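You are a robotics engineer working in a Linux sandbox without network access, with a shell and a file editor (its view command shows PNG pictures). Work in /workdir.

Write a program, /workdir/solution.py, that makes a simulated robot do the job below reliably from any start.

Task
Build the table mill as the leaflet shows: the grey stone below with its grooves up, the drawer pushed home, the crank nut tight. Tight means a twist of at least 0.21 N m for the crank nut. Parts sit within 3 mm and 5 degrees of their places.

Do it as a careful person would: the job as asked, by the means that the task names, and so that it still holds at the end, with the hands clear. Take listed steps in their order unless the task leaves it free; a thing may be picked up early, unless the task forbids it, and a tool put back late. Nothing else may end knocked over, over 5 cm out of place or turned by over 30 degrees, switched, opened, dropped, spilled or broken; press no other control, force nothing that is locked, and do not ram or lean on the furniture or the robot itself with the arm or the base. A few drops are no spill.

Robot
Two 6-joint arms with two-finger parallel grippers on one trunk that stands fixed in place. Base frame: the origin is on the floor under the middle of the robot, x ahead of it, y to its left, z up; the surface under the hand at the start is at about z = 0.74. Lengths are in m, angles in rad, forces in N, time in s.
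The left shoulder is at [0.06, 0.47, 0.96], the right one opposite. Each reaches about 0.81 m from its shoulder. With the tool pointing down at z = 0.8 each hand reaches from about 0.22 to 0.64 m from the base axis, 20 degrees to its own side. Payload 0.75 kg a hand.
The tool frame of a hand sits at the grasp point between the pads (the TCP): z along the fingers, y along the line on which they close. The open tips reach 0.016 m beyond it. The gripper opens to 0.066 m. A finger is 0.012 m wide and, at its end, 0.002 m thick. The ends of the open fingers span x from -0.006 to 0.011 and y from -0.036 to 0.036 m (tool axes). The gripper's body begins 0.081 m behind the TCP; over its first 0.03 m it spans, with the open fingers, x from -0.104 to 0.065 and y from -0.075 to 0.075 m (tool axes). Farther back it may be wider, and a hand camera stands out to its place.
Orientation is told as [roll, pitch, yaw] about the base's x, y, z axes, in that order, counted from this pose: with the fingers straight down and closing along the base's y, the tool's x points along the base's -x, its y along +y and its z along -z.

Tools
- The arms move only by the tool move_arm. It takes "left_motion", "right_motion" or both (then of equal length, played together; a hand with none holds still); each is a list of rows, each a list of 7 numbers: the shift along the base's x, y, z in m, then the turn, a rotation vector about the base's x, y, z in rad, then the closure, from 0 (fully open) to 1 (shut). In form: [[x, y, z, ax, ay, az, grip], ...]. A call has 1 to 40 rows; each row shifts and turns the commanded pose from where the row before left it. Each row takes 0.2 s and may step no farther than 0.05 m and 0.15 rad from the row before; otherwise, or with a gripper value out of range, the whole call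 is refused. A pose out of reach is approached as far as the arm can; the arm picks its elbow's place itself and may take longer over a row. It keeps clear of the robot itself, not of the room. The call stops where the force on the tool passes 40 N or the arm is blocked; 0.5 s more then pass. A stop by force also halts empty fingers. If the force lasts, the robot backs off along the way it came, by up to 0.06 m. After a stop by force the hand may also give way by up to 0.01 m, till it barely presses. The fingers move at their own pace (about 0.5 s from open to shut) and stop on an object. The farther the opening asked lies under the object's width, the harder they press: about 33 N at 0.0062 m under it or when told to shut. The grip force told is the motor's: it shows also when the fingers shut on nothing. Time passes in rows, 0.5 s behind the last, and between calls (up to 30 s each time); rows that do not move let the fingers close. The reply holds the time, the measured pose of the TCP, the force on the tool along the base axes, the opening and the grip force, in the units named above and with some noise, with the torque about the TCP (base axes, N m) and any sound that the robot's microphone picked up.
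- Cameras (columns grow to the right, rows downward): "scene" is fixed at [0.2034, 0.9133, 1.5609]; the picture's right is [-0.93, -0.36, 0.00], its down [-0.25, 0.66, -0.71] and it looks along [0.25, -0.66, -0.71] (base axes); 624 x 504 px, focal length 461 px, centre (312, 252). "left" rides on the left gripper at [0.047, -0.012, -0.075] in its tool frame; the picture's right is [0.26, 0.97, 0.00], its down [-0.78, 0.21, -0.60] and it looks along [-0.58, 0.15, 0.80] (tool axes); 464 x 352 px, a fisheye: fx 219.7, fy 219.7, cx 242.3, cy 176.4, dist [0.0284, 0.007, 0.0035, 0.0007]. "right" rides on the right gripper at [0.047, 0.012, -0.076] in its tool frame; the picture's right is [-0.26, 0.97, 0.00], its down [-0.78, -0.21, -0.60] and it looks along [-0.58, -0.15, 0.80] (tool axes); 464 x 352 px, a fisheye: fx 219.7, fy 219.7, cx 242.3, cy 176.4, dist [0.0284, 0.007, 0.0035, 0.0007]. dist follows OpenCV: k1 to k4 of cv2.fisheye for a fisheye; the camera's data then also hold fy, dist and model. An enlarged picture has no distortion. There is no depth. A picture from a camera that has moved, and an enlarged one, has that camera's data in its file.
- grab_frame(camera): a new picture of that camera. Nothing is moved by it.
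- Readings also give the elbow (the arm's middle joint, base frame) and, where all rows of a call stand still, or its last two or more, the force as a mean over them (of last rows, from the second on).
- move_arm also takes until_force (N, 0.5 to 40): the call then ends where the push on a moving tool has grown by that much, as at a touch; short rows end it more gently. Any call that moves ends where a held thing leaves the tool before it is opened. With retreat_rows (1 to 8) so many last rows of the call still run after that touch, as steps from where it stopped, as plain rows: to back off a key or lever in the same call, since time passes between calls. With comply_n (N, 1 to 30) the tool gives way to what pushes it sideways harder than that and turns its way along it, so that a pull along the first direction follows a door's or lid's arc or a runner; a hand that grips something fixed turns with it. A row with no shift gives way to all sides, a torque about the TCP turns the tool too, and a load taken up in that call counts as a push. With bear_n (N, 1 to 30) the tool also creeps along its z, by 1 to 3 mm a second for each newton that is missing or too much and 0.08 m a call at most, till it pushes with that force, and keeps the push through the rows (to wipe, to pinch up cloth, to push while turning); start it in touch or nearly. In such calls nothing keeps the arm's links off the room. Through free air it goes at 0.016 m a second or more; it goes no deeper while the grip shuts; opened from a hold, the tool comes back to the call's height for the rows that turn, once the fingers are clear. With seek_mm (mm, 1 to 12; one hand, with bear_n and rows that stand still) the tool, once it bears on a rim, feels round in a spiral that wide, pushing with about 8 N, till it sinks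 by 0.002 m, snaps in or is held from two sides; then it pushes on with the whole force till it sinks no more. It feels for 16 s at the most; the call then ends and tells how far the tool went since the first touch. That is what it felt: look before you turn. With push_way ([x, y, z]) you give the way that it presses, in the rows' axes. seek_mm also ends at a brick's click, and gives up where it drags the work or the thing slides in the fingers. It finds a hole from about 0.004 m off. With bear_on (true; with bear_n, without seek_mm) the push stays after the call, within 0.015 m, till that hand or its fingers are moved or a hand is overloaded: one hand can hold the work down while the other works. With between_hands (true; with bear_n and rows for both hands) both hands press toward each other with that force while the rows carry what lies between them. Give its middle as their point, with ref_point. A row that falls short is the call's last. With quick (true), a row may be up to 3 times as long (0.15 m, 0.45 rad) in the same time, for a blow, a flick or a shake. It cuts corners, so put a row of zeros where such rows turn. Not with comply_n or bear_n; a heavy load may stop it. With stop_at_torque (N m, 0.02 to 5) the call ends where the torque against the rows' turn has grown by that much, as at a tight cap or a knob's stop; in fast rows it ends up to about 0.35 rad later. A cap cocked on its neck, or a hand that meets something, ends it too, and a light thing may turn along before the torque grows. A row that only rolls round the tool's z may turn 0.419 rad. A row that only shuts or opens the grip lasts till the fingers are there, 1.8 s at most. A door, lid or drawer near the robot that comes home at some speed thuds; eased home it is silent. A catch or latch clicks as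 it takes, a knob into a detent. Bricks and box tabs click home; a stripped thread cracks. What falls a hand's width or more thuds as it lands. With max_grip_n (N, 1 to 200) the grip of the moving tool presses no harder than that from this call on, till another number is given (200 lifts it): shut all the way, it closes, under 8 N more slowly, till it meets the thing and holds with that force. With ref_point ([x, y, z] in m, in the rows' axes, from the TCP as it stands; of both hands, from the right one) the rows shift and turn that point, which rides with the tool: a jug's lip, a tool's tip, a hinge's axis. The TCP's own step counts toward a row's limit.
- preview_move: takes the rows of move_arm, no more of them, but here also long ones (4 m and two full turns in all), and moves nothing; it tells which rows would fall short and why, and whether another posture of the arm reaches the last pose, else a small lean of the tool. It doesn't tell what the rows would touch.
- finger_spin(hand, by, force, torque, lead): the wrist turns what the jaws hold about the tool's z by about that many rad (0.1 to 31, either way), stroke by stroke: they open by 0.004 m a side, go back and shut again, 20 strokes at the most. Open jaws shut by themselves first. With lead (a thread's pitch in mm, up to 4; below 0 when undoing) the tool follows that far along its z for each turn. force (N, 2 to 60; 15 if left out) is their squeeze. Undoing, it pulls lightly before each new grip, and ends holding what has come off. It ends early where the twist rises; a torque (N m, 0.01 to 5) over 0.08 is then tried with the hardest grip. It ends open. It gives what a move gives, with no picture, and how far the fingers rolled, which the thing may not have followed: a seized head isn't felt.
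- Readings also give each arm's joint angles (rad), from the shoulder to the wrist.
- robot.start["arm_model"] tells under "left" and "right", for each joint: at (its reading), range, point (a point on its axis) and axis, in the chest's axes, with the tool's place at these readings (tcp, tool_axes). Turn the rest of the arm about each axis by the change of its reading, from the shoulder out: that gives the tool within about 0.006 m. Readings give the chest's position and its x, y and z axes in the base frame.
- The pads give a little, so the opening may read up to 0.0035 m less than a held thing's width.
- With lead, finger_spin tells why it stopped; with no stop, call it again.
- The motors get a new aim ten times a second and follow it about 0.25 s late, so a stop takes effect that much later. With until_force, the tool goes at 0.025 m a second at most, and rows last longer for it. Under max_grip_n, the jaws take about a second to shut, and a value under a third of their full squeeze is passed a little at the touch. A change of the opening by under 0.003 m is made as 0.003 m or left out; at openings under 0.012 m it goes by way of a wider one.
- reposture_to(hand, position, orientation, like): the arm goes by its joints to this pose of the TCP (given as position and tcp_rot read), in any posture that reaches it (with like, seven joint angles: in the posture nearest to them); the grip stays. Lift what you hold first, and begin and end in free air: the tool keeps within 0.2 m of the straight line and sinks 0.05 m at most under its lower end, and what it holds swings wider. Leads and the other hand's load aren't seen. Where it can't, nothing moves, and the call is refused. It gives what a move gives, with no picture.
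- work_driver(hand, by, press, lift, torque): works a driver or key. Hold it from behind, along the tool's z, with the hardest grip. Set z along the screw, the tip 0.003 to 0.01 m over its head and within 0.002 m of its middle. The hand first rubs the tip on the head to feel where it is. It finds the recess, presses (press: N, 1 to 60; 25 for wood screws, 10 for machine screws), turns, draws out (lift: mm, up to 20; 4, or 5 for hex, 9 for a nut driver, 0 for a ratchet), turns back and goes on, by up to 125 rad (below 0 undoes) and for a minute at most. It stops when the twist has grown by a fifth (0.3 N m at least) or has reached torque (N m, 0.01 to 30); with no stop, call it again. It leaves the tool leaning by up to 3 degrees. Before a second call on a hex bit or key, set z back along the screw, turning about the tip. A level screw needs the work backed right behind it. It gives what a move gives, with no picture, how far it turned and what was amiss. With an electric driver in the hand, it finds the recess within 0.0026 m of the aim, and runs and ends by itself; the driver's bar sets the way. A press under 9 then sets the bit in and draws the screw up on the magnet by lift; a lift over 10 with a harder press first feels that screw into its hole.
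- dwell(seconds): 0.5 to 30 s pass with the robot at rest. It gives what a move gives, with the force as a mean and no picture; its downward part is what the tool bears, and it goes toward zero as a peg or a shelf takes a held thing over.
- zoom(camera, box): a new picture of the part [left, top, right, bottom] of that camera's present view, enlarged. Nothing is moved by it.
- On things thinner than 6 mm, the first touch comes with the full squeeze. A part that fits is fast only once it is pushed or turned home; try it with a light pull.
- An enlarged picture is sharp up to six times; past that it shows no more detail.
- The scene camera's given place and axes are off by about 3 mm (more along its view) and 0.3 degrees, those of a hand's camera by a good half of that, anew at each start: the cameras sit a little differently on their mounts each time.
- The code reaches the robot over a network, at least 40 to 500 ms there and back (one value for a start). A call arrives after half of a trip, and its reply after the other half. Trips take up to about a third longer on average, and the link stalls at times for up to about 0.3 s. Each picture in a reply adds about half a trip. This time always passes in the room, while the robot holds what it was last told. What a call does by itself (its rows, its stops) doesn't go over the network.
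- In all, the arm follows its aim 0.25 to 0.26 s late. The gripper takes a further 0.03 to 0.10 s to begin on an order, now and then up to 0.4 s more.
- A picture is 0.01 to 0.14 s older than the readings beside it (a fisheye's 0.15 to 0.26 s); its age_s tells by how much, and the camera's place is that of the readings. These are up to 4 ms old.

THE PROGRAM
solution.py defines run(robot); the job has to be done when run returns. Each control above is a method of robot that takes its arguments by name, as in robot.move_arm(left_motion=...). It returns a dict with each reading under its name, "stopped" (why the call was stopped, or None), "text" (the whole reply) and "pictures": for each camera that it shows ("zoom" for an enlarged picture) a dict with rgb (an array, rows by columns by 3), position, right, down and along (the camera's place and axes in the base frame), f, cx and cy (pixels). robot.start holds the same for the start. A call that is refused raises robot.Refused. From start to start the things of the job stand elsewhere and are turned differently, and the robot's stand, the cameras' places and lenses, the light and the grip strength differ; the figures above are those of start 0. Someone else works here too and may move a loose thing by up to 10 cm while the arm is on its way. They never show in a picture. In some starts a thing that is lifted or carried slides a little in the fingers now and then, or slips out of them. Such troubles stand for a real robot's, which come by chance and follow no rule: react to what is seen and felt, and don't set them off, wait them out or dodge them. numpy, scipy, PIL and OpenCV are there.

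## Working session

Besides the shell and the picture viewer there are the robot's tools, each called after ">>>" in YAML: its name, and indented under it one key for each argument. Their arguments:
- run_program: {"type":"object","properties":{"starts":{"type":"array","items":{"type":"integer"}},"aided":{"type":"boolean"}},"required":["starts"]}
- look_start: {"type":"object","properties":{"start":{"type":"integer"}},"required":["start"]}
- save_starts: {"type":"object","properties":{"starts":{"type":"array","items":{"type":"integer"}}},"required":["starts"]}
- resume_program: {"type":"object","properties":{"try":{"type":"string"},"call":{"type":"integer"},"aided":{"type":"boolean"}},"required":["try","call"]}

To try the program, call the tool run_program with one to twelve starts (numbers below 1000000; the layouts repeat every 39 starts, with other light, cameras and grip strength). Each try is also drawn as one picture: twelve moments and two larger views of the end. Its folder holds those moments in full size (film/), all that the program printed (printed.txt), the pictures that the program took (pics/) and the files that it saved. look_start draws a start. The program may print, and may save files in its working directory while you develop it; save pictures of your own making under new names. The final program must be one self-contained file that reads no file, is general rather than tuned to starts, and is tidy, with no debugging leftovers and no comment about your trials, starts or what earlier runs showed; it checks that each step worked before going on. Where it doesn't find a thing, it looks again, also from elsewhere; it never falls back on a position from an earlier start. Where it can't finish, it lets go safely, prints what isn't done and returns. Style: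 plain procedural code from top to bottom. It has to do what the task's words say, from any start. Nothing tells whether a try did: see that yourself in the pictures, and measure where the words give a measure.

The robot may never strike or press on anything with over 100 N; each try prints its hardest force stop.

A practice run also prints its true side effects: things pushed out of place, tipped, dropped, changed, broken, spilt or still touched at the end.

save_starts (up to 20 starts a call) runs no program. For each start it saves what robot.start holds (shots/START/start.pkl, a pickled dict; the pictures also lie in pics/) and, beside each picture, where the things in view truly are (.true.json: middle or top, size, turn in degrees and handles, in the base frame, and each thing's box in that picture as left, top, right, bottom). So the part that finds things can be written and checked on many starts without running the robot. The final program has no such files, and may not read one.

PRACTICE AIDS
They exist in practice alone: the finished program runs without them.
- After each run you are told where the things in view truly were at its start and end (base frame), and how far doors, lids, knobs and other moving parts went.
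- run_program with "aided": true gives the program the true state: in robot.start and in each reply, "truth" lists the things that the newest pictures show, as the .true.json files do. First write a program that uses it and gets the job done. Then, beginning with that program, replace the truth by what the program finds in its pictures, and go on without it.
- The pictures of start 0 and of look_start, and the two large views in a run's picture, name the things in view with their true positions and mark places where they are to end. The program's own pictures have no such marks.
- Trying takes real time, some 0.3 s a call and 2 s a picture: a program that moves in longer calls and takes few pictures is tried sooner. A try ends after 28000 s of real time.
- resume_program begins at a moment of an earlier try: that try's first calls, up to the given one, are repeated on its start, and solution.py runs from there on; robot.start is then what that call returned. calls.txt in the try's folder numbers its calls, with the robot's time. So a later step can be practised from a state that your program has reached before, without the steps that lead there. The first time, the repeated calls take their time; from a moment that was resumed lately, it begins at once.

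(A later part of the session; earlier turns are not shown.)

```bash
cd /workdir && cat src/50_look.py src/55_find.py
```

```text
# ---------------------------------------------------------------- looking

FIXTURES = ('base', 'mat', 'rack', 'block')


def kind(name):
    return name.rstrip('1234')


def bodies_of(names):
    return [(MESH[kind(name)], PLACE[name]) for name in names]


def all_but(*names):
    return bodies_of(name for name in PLACE if name not in names)


def middle(name):
    return apply(PLACE[name], MESH[kind(name)]['centre'])


def robot_in_view(camera):
    """The robot's bodies that can hide something from that camera."""
    found = [(PEDESTAL, pose(arm['shoulder'])) for arm in ARM.values()]
    for hand, arm in ARM.items():
        found += hand_bodies(tool_pose(hand), arm['width'], False) if hand == camera else arm_bodies(hand)
    return found


def lens_of(camera):
    """A stand-in for the picture that the camera would take now."""
    if camera == 'scene':
        return RIG['scene']
    return dict(ARM[camera]['lens'], T=tool_pose(camera) @ ARM[camera]['mount'])


def snap(camera, target=None, radius=0.0):
    """A new picture, enlarged round the target if one is given. None if the target is out of view."""
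    if target is None:
        pic = picture(RIG['robot'].grab_frame(camera=camera)['pictures'][camera])
    else:
        lens = lens_of(camera)
        size = np.array(lens['valid'].shape[::-1])
        u = project(lens, target)
        if not pixel(lens, lens['valid'], u):
            return None
        half = np.maximum(radius / norm(target - lens['T'][:3, 3]) * lens['f'] * size / size[1], size / 12)
        frame = np.r_[np.maximum(u - half, 0), np.minimum(u + half, size)]
        pic = picture(RIG['robot'].zoom(camera=camera, box=frame.tolist())['pictures']['zoom'])
    if camera != 'scene':
        take_reading(camera, pic['T'] @ inv(ARM[camera]['told_mount']))
    pic.update(T=lens_of(camera)['T'], camera=camera, robot=robot_in_view(camera))
    return pic


def calibrate(pic, unsure=()):
    """Finds from the things at rest where a hand's camera truly was, and so the errors of its arm."""
    hand, arm = pic['camera'], ARM[pic['camera']]
    unsure = [name for name in PLACE if name in unsure or any(name == a['held'] for a in ARM.values())]
    T = tool_pose(hand)
    at = T[:3, 3]
    J = np.c_[jacobian(hand, arm['q'] + arm['error'][:6], at - arm['error'][6:9]), np.eye(6, 3),
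              np.r_[T[:3, :3], np.zeros((3, 3))], np.eye(6)]
    C = J @ arm['doubt'] @ J.T
    prior = np.linalg.cholesky(C)
    fit = align([pic], all_but(*unsure), bodies_of(unsure), at, prior, enough=0.42)
    if fit['score'] < 0.25 or fit['support'] < 20:
        return False
    gain, info = arm['doubt'] @ J.T, fit['info'] / 3
    arm['error'] = arm['error'] - gain @ np.linalg.solve(C, prior @ fit['z'])
    arm['doubt'] = arm['doubt'] - gain @ np.linalg.solve(np.eye(6) + info @ C, info) @ gain.T
    arm['doubt'] = (arm['doubt'] + arm['doubt'].T) / 2
    carry_along(hand)
    pic.update(T=lens_of(hand)['T'], robot=robot_in_view(hand))
    return True


def calibrate_mount(hand, shots):
    """Finds from the fingertips how the camera sits on the hand. shots: pairs of picture and opening."""
    mount = ARM[hand]['mount']
    for width in sorted({round(w, 3) for _, w in shots}, reverse=True):
        pics = [dict(pic, T=mount, robot=[]) for pic, w in shots if round(w, 3) == width]
        tips = hand_bodies(np.eye(4), width)[0:4:2]
        fit = align(pics, tips, [], mount[:3, 3], spread_of(1.8 * MM, 0.003))
        if fit['score'] > 0.3:
            mount = inv(fit['motion']) @ mount
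    ARM[hand]['mount'] = mount


def share_seen(camera, name):
    """How much of the thing nothing hides from that camera."""
    lens = lens_of(camera)
    points = apply(PLACE[name], dots(MESH[kind(name)], 6 * MM))
    covered = hidden(lens['T'][:3, 3], points, all_but(name) + robot_in_view(camera))
    return np.mean(~covered * pixel(lens, lens['valid'], project(lens, points)))


def views(name, hand, cameras=()):
    """Pictures of a thing from the hand at work and, enlarged, from those other cameras that see it."""
    pics = []
    for camera in (hand, *cameras):
        if camera == hand:
            pic = snap(hand)
        elif share_seen(camera, name) > 0.15:
            pic = snap(camera, middle(name), MESH[kind(name)]['radius'] + 0.045)
        else:
            continue
        if pic is not None and (camera == 'scene' or calibrate(pic, [name]) or camera == hand):
            pics.append(pic)
    return pics


def measure(name, pics, prior, centre=None, enough=0.5):
    """Fits a thing to the pictures, and notes its new pose if it agrees with them."""
    centre = middle(name) if centre is None else centre
    fit = align(pics, bodies_of([name]), all_but(name), centre, prior, enough=enough)
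    if fit['score'] < 0.3 or fit['count'] < 15:
        return False
    PLACE[name] = fit['motion'] @ PLACE[name]
    for hand, arm in ARM.items():
        if arm['held'] == name:
            arm['in_hand'] = inv(tool_pose(hand)) @ PLACE[name]
    return True


# ---------------------------------------------------------------- finding things

def grid(centre, span, spacing):
    steps = np.arange(-span, span + spacing / 2, spacing)
    x, y = np.meshgrid(centre[0] + steps, centre[1] + steps)
    return np.c_[x.ravel(), y.ravel(), np.full(x.size, MAT_TOP)]


def beyond_mat(points):
    """The level way from the mat to each point."""
    m, T = MESH['mat'], PLACE['mat']
    local = apply(inv(T), points) - m['centre']
    return (local - np.clip(local, -m['half'], m['half'])) * [1, 1, 0] @ T[:3, :3].T


def rests(name):
    """The orientations in which a thing can lie on a level top, the upright one first."""
    m = MESH[kind(name)]
    planes = ConvexHull(m['V']).equations
    feet = m['mass_centre'] - planes[:, :3] * (planes @ np.r_[m['mass_centre'], 1])[:, None]
    steady = (feet @ planes[:, :3].T + planes[:, 3]).max(1) < 1e-6
    downs = [-UP]
    for down in planes[steady, :3]:
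        if (twins(name)[:, :3, :3] @ down @ np.transpose(downs)).max() < np.cos(15 * DEG):
            downs.append(down)
    return [turn_between(unit(down + [1e-6, 0, 0]), -UP) for down in downs]


def laid(m, R, spots):
    """Poses of a thing that lies over the spots: on the mat, on the table, or tipped over the mat's edge."""
    V = (m['V'] - m['mass_centre']) @ R.T
    height = -V[:, 2].min()
    out = beyond_mat(spots)
    foot = norm(out)[:, None] + unit(out) @ V[V[:, 2] < 3 * MM - height].T
    off = norm(out) > 0
    tipped = off & (foot.min(1) < 0)
    angle = tipped * np.arcsin((MAT_TOP - TABLE_TOP) / np.maximum(foot.max(1), 0.02))
    tip = Rotation.from_rotvec(np.cross(UP, unit(out)) * angle[:, None]).as_matrix()
    T = np.tile(np.eye(4), (len(spots), 1, 1))
    T[:, :3, :3] = tip @ R
    T[:, :3, 3] = spots - out + (tip @ (out + height * UP - R @ m['mass_centre'])[..., None])[..., 0]
    T[off & ~tipped, 2, 3] -= MAT_TOP - TABLE_TOP
    return T


def votes(pic, bodies, poses, spacing):
    """How well the picture's edges agree with the bodies (in their own frame) at each of some alike poses."""
    T = poses[len(poses) // 2]
    points, along = outline(dict(pic, robot=[], valid=np.ones((1, 1))), [(m, T @ X) for m, X in bodies], [], 1, 70)
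    normals = linearise(pic, points, along, T[:3, 3])[1]
    points = poses[:, :3, :3] @ apply(inv(T), points).T + poses[:, :3, 3:]
    width = 0.6 * spacing * pic['f'] / norm(T[:3, 3] - pic['T'][:3, 3])
    spread = 2 if width < 2.5 else 3 if width < 4 else 5
    return edge_votes(pic, project(pic, points.transpose(0, 2, 1)), normals, spread).mean(1)


def guesses(name, pic, orientations):
    """The likeliest poses of a thing in the area of the table that the picture was taken of."""
    m = MESH[kind(name)]
    spacing = np.clip(m['radius'] / 8, 3 * MM, 7 * MM)
    spots = grid(*pic['area'], spacing)
    found = []
    for R in orientations:
        fold = FOLD[kind(name)] if abs(R[2, 2]) > 0.99 else 1
        turns = 1 if fold == ROUND else int(2 * np.pi / fold * m['radius'] / (1.4 * spacing)) + 1
        for yaw in np.arange(turns) * 2 * np.pi / fold / turns:
            poses = laid(m, rot_z(yaw) @ R, spots)
            score = votes(pic, [(m, np.eye(4))], poses, spacing)
            for _ in range(4):
                best = score.argmax()
                found.append((score[best], poses[best], pic))
                score[norm(spots - spots[best]) < 0.5 * m['radius']] = -1
    return found


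def lying_prior(name, T, shift=3 * MM):
    """How far a thing that lies near T may be from it."""
    m = MESH[kind(name)]
    over_edge = norm(beyond_mat(apply(T, m['V']))).max() > 0.4 * m['radius']
    tilt, height = (0.12, 3 * MM) if over_edge else (0.04, 1.5 * MM) if lean(T) > 0.2 else (0.01, 1 * MM)
    yaw = 0 if FOLD[kind(name)] == ROUND and lean(T) < 0.1 else shift / m['radius']
    return spread_of([shift, shift, height], [tilt, tilt, yaw])


def shows(pic, point):
    return pixel(pic, pic['valid'], project(pic, point)) and norm(point - pic['T'][:3, 3]) < 0.0018 * pic['f']


def judged(name, T, pic, pics):
    """A guess drawn onto the edges: its merit and its pose."""
    m = MESH[kind(name)]
    centre = apply(T, m['centre'])
    fit = refine([pic], [(m, T)], all_but(name), centre, lying_prior(name, T), np.zeros(6), (4, 2.5, 1.5), 200)
    more = [p for p in pics if p is not pic and p['camera'] != pic['camera'] and shows(p, centre)][:3]
    fit = refine([pic] + more, [(m, T)], all_but(name), centre, lying_prior(name, T), fit['z'], (2, 1), 300)
    T = fit['motion'] @ T
    return fit['score'] * fit['count'] / (fit['count'] + 20), T


def finds(name, pics, upright=True):
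    """The best fits of a thing anywhere in the pictures' areas."""
    orientations = rests(name)[:1] if upright else rests(name)[1:]
    found = sorted((g for pic in pics if 'area' in pic for g in guesses(name, pic, orientations)), key=lambda g: -g[0])
    m, kept = MESH[kind(name)], []
    for _, T, pic in found:
        alike = sum(norm(apply(T, m['centre']) - apply(K, m['centre'])) < 0.6 * m['radius'] for K, _ in kept)
        if len(kept) < 12 and alike < 3 and not clashes(name, T):
            kept.append((T, pic))
    return [(*judged(name, T, pic, pics), name) for T, pic in kept]


def clashes(name, T):
    """Whether the thing, at T, would stand where something else is known to be."""
    m = MESH[kind(name)]
    points = apply(T, dots(m, 5 * MM))
    for other, X in all_but(name, 'mat'):
        if norm(apply(X, other['centre']) - apply(T, m['centre'])) < other['radius'] + m['radius']:
            inside = (np.abs(apply(inv(X), points) - other['centre']) < other['half'] - 4 * MM).all(1)
            if inside.any() and np.mean(tree(other).query(apply(inv(X), points[inside]))[0] < 9 * MM) * inside.mean() > 0.3:
                return True
    return False


def accept(found, least):
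    """Takes the best fits that don't get in each other's way."""
    for score, T, name in sorted(found, key=lambda f: -f[0]):
        if score > least and name not in PLACE and not clashes(name, T):
            PLACE[name] = T


def find_base():
    """Finds the base with its mat and stands, and sets the scene camera right by them."""
    pic = snap('scene')
    kit = dict(base=np.eye(4), mat=np.eye(4), rack=pose([-0.175, -0.395, 0]), block=pose([-0.175, 0.365, 0]))
    bodies = [(MESH[name], X) for name, X in kit.items()]
    spots = grid([0.55, 0.05], 0.3, 8 * MM)
    fits = []
    for yaw in np.arange(-9, 10, 1.5) * DEG:
        poses = shifted(np.tile(pose(R=rot_z(yaw)), (len(spots), 1, 1)), spots)
        score = votes(pic, bodies, poses, 10 * MM) + votes(pic, bodies[:1], poses, 10 * MM)
        for T in poses[np.argsort(-score)[:2]]:
            fit = refine([pic], [(m, T @ X) for m, X in bodies], [], T[:3, 3],
                         spread_of([0.01, 0.01, 0.002], [0.004, 0.004, 0.02]), np.zeros(6), (4, 2, 1))
            fits.append((fit['score'], fit['motion'] @ T))
    score, T = max(fits, key=lambda f: f[0])
    level = pose([*T[:2, 3], MAT_TOP], rot_z(heading(T[:3, 0])))
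    if score > 0.25:
        PLACE.update({name: level @ X for name, X in kit.items()})
        RIG['scene']['T'] = level @ inv(T) @ RIG['scene']['T']
    return score > 0.25


def scene_tile(centre, span=0.135):
    pic = snap('scene', np.r_[centre[:2], MAT_TOP + 0.02], span + 0.075)
    return [] if pic is None else [dict(pic, area=(centre, span))]


def scene_tiles():
    """Enlarged pictures of the mat and of the table round it."""
    return [pic for x in (-0.165, 0.105) for y in (-0.445, -0.175, 0.095, 0.365)
            for pic in scene_tile(apply(PLACE['base'], [x, y, 0]))]


def calibrate_scene(pics):
    fit = refine(pics, bodies_of(FIXTURES), all_but(*FIXTURES), PLACE['base'][:3, 3], spread_of(0.003, 0.005),
                 np.zeros(6), (3, 2, 1, 1))
    RIG['scene']['T'] = inv(fit['motion']) @ RIG['scene']['T']
    for pic in pics:
        pic['T'] = RIG['scene']['T']
```

```bash
cd /workdir && cat src/60_plan.py
```

```text
# ---------------------------------------------------------------- room and reach

LEAST = np.array([-2.2, -1.2, 0.50, -2.6, 0.15, -2.95])
MOST = np.array([2.2, 1.19, 2.85, 2.6, 2.12, 2.95])
EASE = np.array([0.2, 0.1, 0.15, 0.3, 0.12, 0.15])      # how far from its limits a joint is at ease
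BACK_OFF = 0.045


def tree(m):
    if 'tree' not in m:
        m['tree'] = cKDTree(dots(m, 0.375 * m['grain']))
    return m['tree']


def gap(moving, fixed, most=0.012, floor=False):
    """The least distance, up to most, between two lists of bodies, and with floor also to the table and mat."""
    points = [apply(T, dots(m, m['grain'])) for m, T in moving]
    sizes = [np.full(len(p), 0.4 * m['grain'] - 0.5 * MM) for p, (m, _) in zip(points, moving)]
    centres = np.array([apply(T, m['centre']) for m, T in moving])
    radii = np.array([m['radius'] for m, _ in moving])
    if floor:
        for p, size in zip(points, sizes):
            if p[:, 2].min() < MAT_TOP + most + size[0]:
                under = np.hypot(p[:, 2] - MAT_TOP, norm(beyond_mat(p)))
                most = min(most, np.minimum(under, p[:, 2] - TABLE_TOP).min() - size[0])
    for m, T in fixed:
        near = np.nonzero(norm(centres - apply(T, m['centre'])) < radii + m['radius'] + most)[0]
        if len(near) and most > 0:
            p = (np.concatenate([points[i] for i in near]) - T[:3, 3]) @ T[:3, :3]
            size = np.concatenate([sizes[i] for i in near])
            close = (np.abs(p - m['centre']) - m['half']).max(1) < most + size
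            if close.any():
                distance = tree(m).query(p[close], distance_upper_bound=most + size[close].max())[0]
                most = min(most, (distance - size[close]).min())
    return most


def fixed_bodies(*but):
    return all_but('mat', *but) + [(PEDESTAL, pose(arm['shoulder'])) for arm in ARM.values()]


def strain(hand, T):
    """How awkward it is for the arm to hold each pose; infinite where it can't."""
    q = joints_for(hand, T)
    room = np.minimum(q - LEAST, MOST - q)
    cost = 5 * np.exp(-np.abs(room) / EASE).sum(-1) + 0.1 * q[..., 3] ** 2 + 0.02 * q[..., 5] ** 2
    return np.where((room > 0).all(-1), cost, np.inf)


def cheapest(costs, check, tries):
    """The option with the least sum of its cost and of what check(index) adds, which is dear to ask.
    check returns a cost and a result; so does this."""
    best = np.inf, None
    for i in np.argsort(costs, axis=None)[:tries]:
        if costs.flat[i] >= best[0] - 0.15:
            break
        more, result = check(*np.unravel_index(i, costs.shape))
        if costs.flat[i] + more < best[0]:
            best = costs.flat[i] + more, result
    return best


def tightness(distance):
    return 6 * np.exp(-distance / (2.5 * MM)) if distance > 1.2 * MM else np.inf


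# ---------------------------------------------------------------- grasps

def twins(name):
    """The turns that leave a part looking the same."""
    fold = FOLD[kind(name)]
    return np.array([pose(R=rot_z(2 * np.pi * k / fold)) for k in range(fold)])


def jaw_range(points, side, half):
    """How far in and out one finger can go from this half opening, and how far up it it first touches."""
    x, y, up = points[:, 0] / MM, side * points[:, 1] / MM, 16 - points[:, 2] / MM
    on = (up > 0) & (up < 97) & (x > np.maximum(-1.6 - 0.365 * up, -28)) & (x < np.minimum(8.5 + 0.22 * up, 29))
    inner, outer = y[on] - np.minimum(0.1 * up[on], 6), y[on] - np.minimum(1 + 0.47 * up[on], 27)
    within = outer < half
    if not within.any():
        return np.inf, 0, 0
    first = np.where(within, inner, -np.inf).argmax()
    return inner[first], outer[~within].min(initial=33), up[on][first]


def grasps(name):
    """The ways to hold a part: the tool's pose in the part's frame, the width, the opening, and a cost."""
    m = MESH[kind(name)]
    if 'grasps' in m:
        return m['grasps']
    found = []
    for centre, heading_, width, depth, cost in PINCHES[kind(name)]:
        centre = np.array(centre) * MM
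        points = tree(m).data[norm(tree(m).data - centre) < 0.105]
        y = rot_z(heading_ * DEG)[:, 0]
        for angle in np.arange(-180, 180, 7.5) * DEG:
            for closing in (y, -y):
                z = rot(y * angle) @ -UP
                G = pose(centre, np.c_[np.cross(closing, z), closing, z]) @ pose([-2.5 * MM, 0, (depth - 16) * MM])
                local = apply(inv(G), points)
                (a, a_out, a_up), (b, b_out, b_up) = [jaw_range(local, side, width / 2 + 3) for side in (1, -1)]
                spare = min(a_out - a, b_out - b)
                if abs(a + b - width) > 3.5 or max(a_up, b_up) > 26 or spare < 3.5:
                    continue
                G = G @ pose([0, (a - b) / 2 * MM, 0])
                opening = (a + b + 2 * min(0.55 * spare if spare < 12 else spare, 7)) * MM
                if gap(hand_bodies(G, opening)[4:], [(m, np.eye(4))]) > 4 * MM:
                    found.append((G, (a + b) * MM, opening, cost + 4 * np.exp(-spare / 3)))
    m['grasps'] = dict(zip(('G', 'width', 'opening', 'cost'), map(np.array, zip(*found))))
    return m['grasps']


def tilt_cost(name, T):
    heavy = kind(name) in ('bed', 'runner', 'case')
    return (3.0 if heavy else 1.0) * np.arccos(np.clip(-T[..., 2, 2], -1, 1)) ** 2


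def over_floor(T):
    """Whether the hand, roughly, stays over the table at each pose."""
    corners = np.array([(x, y, z) for x, z in ((3, 16), (65, -70), (-105, -81), (0, -81)) for y in (-1, 1)]) * MM
    corners[:, 1] *= np.repeat([2, 24, 23, 76], 2)
    return (T[..., 2, :3] @ corners.T).min(-1) + T[..., 2, 3] > TABLE_TOP + 1 * MM


def hold_costs(hand, name, T, rise):
    """The cost of holding the part with the tool at each pose, and that much higher."""
    cost = np.maximum(strain(hand, T), strain(hand, shifted(T, rise * UP))) + tilt_cost(name, T)
    return np.where(over_floor(T), cost, np.inf)


def way_out(hand, T, opening, part, others):
    """The best way for the open hand to leave T or come to it: a cost for its narrowness, and the shift."""
    fore = link_bodies(hand, joints_for(hand, T))[1:]
    here = gap(hand_bodies(T, opening) + fore, others, floor=True)
    best = np.inf, None
    for away in (unit(UP - T[:3, 2]), UP, -T[:3, 2]):
        cost = tightness(here) + 0.3 * strain(hand, shifted(T, away * BACK_OFF))
        least, near = here, 2.5 * MM
        for share in (0.15, 0.4, 0.7, 1):
            if cost < best[0] - 0.2:
                bodies = hand_bodies(shifted(T, away * share * BACK_OFF), opening)
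                least, near = gap(bodies, others, least, True), gap(bodies, [part], near)
                cost = (tightness(least) + tightness(near + 1 * MM) - tightness(3.5 * MM)
                        + 0.3 * strain(hand, shifted(T, away * BACK_OFF)))
        if cost < best[0] - 0.2 and gap(bodies, [part]) > 5 * MM:
            best = cost, away * BACK_OFF
    return best


def plan_setting(hand, name, in_hand, width, seats, rise):
    """How the hand, holding the part so, can lower it from that high onto one of the seats, and leave."""
    T = seats @ inv(in_hand)
    others = fixed_bodies(name)

    def check(k):
        part = MESH[kind(name)], seats[k]
        for spare in (0.011, 0.007, 0.004):
            opening = np.clip(width + spare, 0.0125, FULL_OPENING)
            if gap(hand_bodies(T[k], opening)[:4], others, 3 * MM) == 3 * MM:
                break
        cost, away = way_out(hand, T[k], opening, part, others)
        if cost < np.inf:
            cost += tightness(min(gap(hand_bodies(shifted(T[k], share * rise * UP), width), others)
                                  for share in (0.3, 0.65, 1))) / 2
        return cost, dict(seat=seats[k], opening=opening, away=away)

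    return cheapest(hold_costs(hand, name, T, rise), check, 8)


def finishing(name, seats, rise):
    """For each hand and grasp, the cost of setting the part on a seat: a lower bound, and a way to ask exactly."""
    g = grasps(name)
    bound = {hand: hold_costs(hand, name, seats[:, None] @ g['G'], rise).min(0) + g['cost'] for hand in ARM}
    known = {}

    def exactly(hand, i):
        if (hand, i) not in known:
            known[hand, i] = plan_setting(hand, name, inv(g['G'][i]), g['width'][i], seats, rise)[0] + g['cost'][i]
        return known[hand, i]

    return bound, exactly


def plan_taking(hand, name, i, at, others):
    """How the hand can take the part, which lies at that pose, with grasp i."""
    g = grasps(name)
    T = at @ twins(name) @ g['G'][i]

    def check(k):
        cost, away = way_out(hand, T[k], g['opening'][i], (MESH[kind(name)], at), others)
        return cost, dict(hand=hand, G=inv(at) @ T[k], width=g['width'][i], opening=g['opening'][i], away=away)

    return cheapest(hold_costs(hand, name, T, 0.04), check, 10)


def taking_bounds(hand, name, at):
    """Lower bounds of plan_taking's cost for poses of the part (first axes) and grasps (last axis)."""
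    T = at[..., None, None, :, :] @ (twins(name)[:, None] @ grasps(name)['G'])
    return hold_costs(hand, name, T, 0.04).min(-2)


def plan_direct(name, at, finish, tries=60):
    """The best way to take the part so that the same hand can set it in its place."""
    bound, exactly = finish
    hands, others = list(ARM), fixed_bodies(name)
    costs = np.array([taking_bounds(hand, name, at) + bound[hand] for hand in hands])

    def check(h, i):
        cost, taking = plan_taking(hands[h], name, i, at, others)
        return cost + (exactly(hands[h], i) if taking else 0) - costs[h, i], taking

    return cheapest(costs, check, tries)


def plan_handover(giver, name, in_hand, width, finish):
    """Where in the air the other hand can take the part over so that it can then set it in its place."""
    bound, exactly = finish
    taker, g, m = OTHER[giver], grasps(name), MESH[kind(name)]
    useful = [i for i in np.argsort(bound[taker])[:70] if bound[taker][i] < bound[taker].min() + 3]
    if not useful:
        return np.inf, None
    side, opening = 1 if giver == 'left' else -1, min(width + 0.012, FULL_OPENING)
    tools = np.array([pose([x, side * y, z], rot_z(side * az * DEG) @ rot_y(-tilt * DEG) @ TOOL_DOWN @ rot_z(roll * DEG))
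                      for x, y, z in ((0.30, 0.04, 1.0), (0.36, 0.06, 1.04)) for az in (-110, -85, -60, -35)
                      for tilt in (15, 40, 65) for roll in range(0, 360, 45)])
    giving = strain(giver, tools) + 0.5 * np.array([lean(T @ in_hand) for T in tools]) ** 2
    holds = (twins(name)[::2 if FOLD[kind(name)] == ROUND else 1, None] @ g['G'][useful]).reshape(-1, 4, 4)
    which = np.tile(useful, len(holds) // len(useful))
    own = hand_bodies(inv(in_hand), opening)
    backs = np.array([[0, 0, -20], [0, 0, -95], [-75, 0, -100], [0, 60, -95], [0, -60, -95]]) * MM
    apart = norm((holds[:, None, :3, :3] @ backs[..., None])[..., None, :, 0] + holds[:, None, None, :3, 3]
                 - apply(inv(in_hand), backs)).min((1, 2))
    crowding = np.where(apart > 0.04, 8 * np.exp(-apart / 0.04), np.inf)
    costs = giving[:, None] + strain(taker, (tools @ in_hand)[:, None] @ holds) + bound[taker][which] + crowding
    others, between = fixed_bodies(name), {}

    def check(t, k):
        i, at = which[k], tools[t] @ in_hand
        if k not in between:
            between[k] = min(gap(hand_bodies(holds[k] @ pose([0, 0, -back]), g['opening'][i]), own, 0.04)
                             for back in (0, 0.02))
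        if between[k] < 0.012 or exactly(taker, i) == np.inf:
            return np.inf, None
        T = at @ holds[k]
        first = hand_bodies(tools[t], opening) + link_bodies(giver, joints_for(giver, tools[t]))[1:]
        second = hand_bodies(T, g['opening'][i]) + link_bodies(taker, joints_for(taker, T))[1:]
        if gap(first + second + [(m, at)], others, 0.04, True) < 0.035:
            return np.inf, None
        coming, away = way_out(taker, T, g['opening'][i], (m, at), first)
        leaving, back = way_out(giver, tools[t], opening, (m, at), second)
        cost = coming + leaving + exactly(taker, i) - bound[taker][i] + 8 * np.exp(-between[k] / 0.012)
        return cost, dict(tool=tools[t], opening=opening, away=back,
                          taking=dict(hand=taker, G=holds[k], width=g['width'][i], opening=g['opening'][i], away=away))

    costs[costs > np.partition(costs, 2, axis=0)[2]] = np.inf
    return cheapest(costs, check, 300)


def plan_staging(hand, name, in_hand, width, finish):
    """Where on the mat the hand can put the part down so that it can be taken anew and set in its place."""
    m = MESH[kind(name)]
    spots = grid(apply(PLACE['mat'], [-0.07, -0.1, 0]), 0.42, 0.03)
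    reach = norm(m['V'][:, :2] - m['mass_centre'][:2]).max()
    rim = np.array([R[:, 0] for R in QUARTERS]) * reach * 0.8
    spots = spots[norm(beyond_mat(spots[:, None] + rim)).max(1) == 0]
    others = fixed_bodies(name)
    taken = cKDTree(np.concatenate([apply(T, dots(body, 8 * MM)) for body, T in others])[:, :2])
    room = taken.query(spots[:, :2])[0] - reach
    spots, room = spots[room > 0.005], room[room > 0.005]
    if kind(name) in ('leg', 'spindle') or not len(spots):
        return np.inf, None
    seats = np.array([laid(m, rot_z(yaw * DEG), spots) for yaw in range(0, 360, 30)])
    setting = hold_costs(hand, name, seats @ inv(in_hand), 0.04) + 3 * np.exp(-room / 0.015)
    best = np.argsort(setting, axis=0)[:2]
    seats = np.take_along_axis(seats, best[..., None, None], 0).reshape(-1, 4, 4)
    setting = np.take_along_axis(setting, best, 0).ravel()
    bounds = np.array([min((taking_bounds(h, name, seat) + finish[0][h]).min() for h in ARM) if cost < 8 else np.inf
                       for seat, cost in zip(seats, setting)])

    def check(k):
        cost, plan = plan_setting(hand, name, in_hand, width, seats[k:k + 1], 0.04)
        if plan:
            cost += plan_direct(name, seats[k], finish, 20)[0] - bounds[k]
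        return cost - hold_costs(hand, name, seats[k] @ inv(in_hand), 0.04), plan

    return cheapest(setting + bounds, check, 6)


def plan_passing(hand, name, in_hand, width, finish):
    """The better of handing the part over and of putting it down for a new grasp."""
    cost, plan = plan_handover(hand, name, in_hand, width, finish)
    if cost > 8:
        staged, staging = plan_staging(hand, name, in_hand, width, finish)
        if staged < cost:
            return staged, staging
    return cost, plan


def plan_fetching(name, seats, rise):
    """How to take the part from where it lies: for one hand's work if that is easy enough, else to pass it on."""
    finish = finishing(name, seats, rise)
    best = plan_direct(name, PLACE[name], finish)
    if best[0] < 9:
        return best
    hands, others, g = list(ARM), fixed_bodies(name), grasps(name)
    costs = np.array([taking_bounds(hand, name, PLACE[name]) + g['cost'] for hand in hands])
    costs += 0.8 * np.random.default_rng(0).random(costs.shape)
    asked = 0
    for h, i in zip(*np.unravel_index(np.argsort(costs, axis=None)[:80], costs.shape)):
        if costs[h, i] + 4 > best[0] or asked >= (5 if best[1] else 12):
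            break
        cost, taking = plan_taking(hands[h], name, i, PLACE[name], others)
        if cost + 4 < best[0]:
            cost += g['cost'][i] + plan_passing(hands[h], name, inv(taking['G']), taking['width'], finish)[0] + 1
            asked += 1
            if cost < best[0]:
                best = cost, taking
    return best


# ---------------------------------------------------------------- ways through the air

def load_bodies(hand, q):
    """What of the arm can run into things, with the part that it holds."""
    arm = ARM[hand]
    T = tool_pose(hand, q)
    held = [(MESH[kind(arm['held'])], T @ arm['in_hand'])] if arm['held'] else []
    return hand_bodies(T, arm['width']) + link_bodies(hand, q)[1:] + held


def stretch(hand, a, b):
    """About how far any point of the hand goes between two postures."""
    way = difference(chain(hand, a)[0], chain(hand, b)[0])
    return max(norm(way[:3]) + 0.12 * norm(way[3:]), 0.12 * np.abs(a - b).max())


def plan_way(hand, goal):
    """Postures through which the arm gets to the goal clear of everything."""
    start = ARM[hand]['q']
    others = fixed_bodies(ARM[hand]['held']) + arm_bodies(OTHER[hand])
    ends = [(q, gap(load_bodies(hand, q), others, 0.03, True)) for q in (start, goal)]

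    def clear(a, b):
        shares = np.linspace(0, 1, int(stretch(hand, a, b) / 0.015) + 2)[1:]
        for share in np.random.default_rng(0).permutation(shares):
            q = a + share * (b - a)
            need = min(0.028, *[0.8 * room - 1 * MM + 0.25 * stretch(hand, q, end) for end, room in ends])
            if need > 0 and gap(load_bodies(hand, q), others, need, True) < need:
                return False
        return True

    def drawn_back(q, up, back):
        T = chain(hand, q)[0]
        for pull in np.arange(back, back + 0.2, 0.02):
            drawn = solve(hand, T[:3, 3] + up * UP - pull * rot_z(q[0])[:, 0], T[:3, :3])
            if drawn[2] > min(q[2], 0.7):
                break
        return np.clip(drawn, np.minimum(LEAST, q), np.maximum(MOST, q))

    if clear(start, goal):
        return [goal]
    shifts = [(up, back) for up in (0, 0.03, 0.07, 0.12, 0.18, 0.25) for back in (0, 0.06, 0.14)]
    rng = np.random.default_rng(0)
    for attempt in range(3):
        sides = []
        for end in (start, goal):
            vias = [drawn_back(end, *s) + attempt * rng.normal(size=6) * [0.15, 0.05, 0.05, 0.1, 0.1, 0.2]
                    for s in shifts]
            sides.append([q for q in vias if q[2] > 0.4 and clear(end, q)])
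        pairs = sorted(((a, b) for a in sides[0] for b in sides[1]),
                       key=lambda p: stretch(hand, start, p[0]) + stretch(hand, *p) + stretch(hand, p[1], goal))
        for a, b in pairs:
            if clear(a, b):
                return [a, b, goal]
    raise Setback(f'no clear way for the {hand} arm')


def posed_bodies(hand, poses, width):
    """The bodies of the hand and forearm at each of the poses."""
    return [body for T in poses for body in hand_bodies(T, width) + link_bodies(hand, joints_for(hand, T))]


def plan_lookout(hand, points, busy, sight):
    """A pose, well clear of the busy bodies, from which the hand's camera sees the points from across that sight."""
    target, arm = points.mean(0), ARM[hand]
    turns = np.array([rot_z(az * DEG) @ rot_y(-tilt * DEG) @ TOOL_DOWN @ rot_z(roll * DEG) for az in range(-150, 151, 15)
                      for tilt in (0, 15, 30, 50) for roll in (0, 90, 180, 270)])
    looks = turns @ [-0.68, 0, 0.73]
    distances = np.array([0.22, 0.28, 0.35, 0.45])[:, None]
    T = np.tile(np.eye(4), (len(distances), len(turns), 1, 1))
    T[..., :3, :3] = turns
    T[..., :3, 3] = target - distances[..., None] * looks - turns @ arm['mount'][:3, 3]
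    costs = (strain(hand, T) + 5 * distances + 2 * (looks @ sight) ** 2 + 4 * (looks[:, 2] + 0.45) ** 2
             + 0.3 * norm(joints_for(hand, T) - arm['q']))
    costs[T[..., 2, 3] < MAT_TOP + 0.09] = np.inf
    others = fixed_bodies() + busy

    def check(d, k):
        bodies = posed_bodies(hand, [T[d, k]], FULL_OPENING)
        if gap(bodies[:6] + bodies[7:], others, 0.05, True) < 0.05:
            return np.inf, None
        unseen = hidden(apply(T[d, k], arm['mount'][:3, 3]), points, others).mean()
        return 4 * unseen + hidden(RIG['scene']['T'][:3, 3], points, bodies).mean(), T[d, k]

    return cheapest(costs, check, 150)[1]
```

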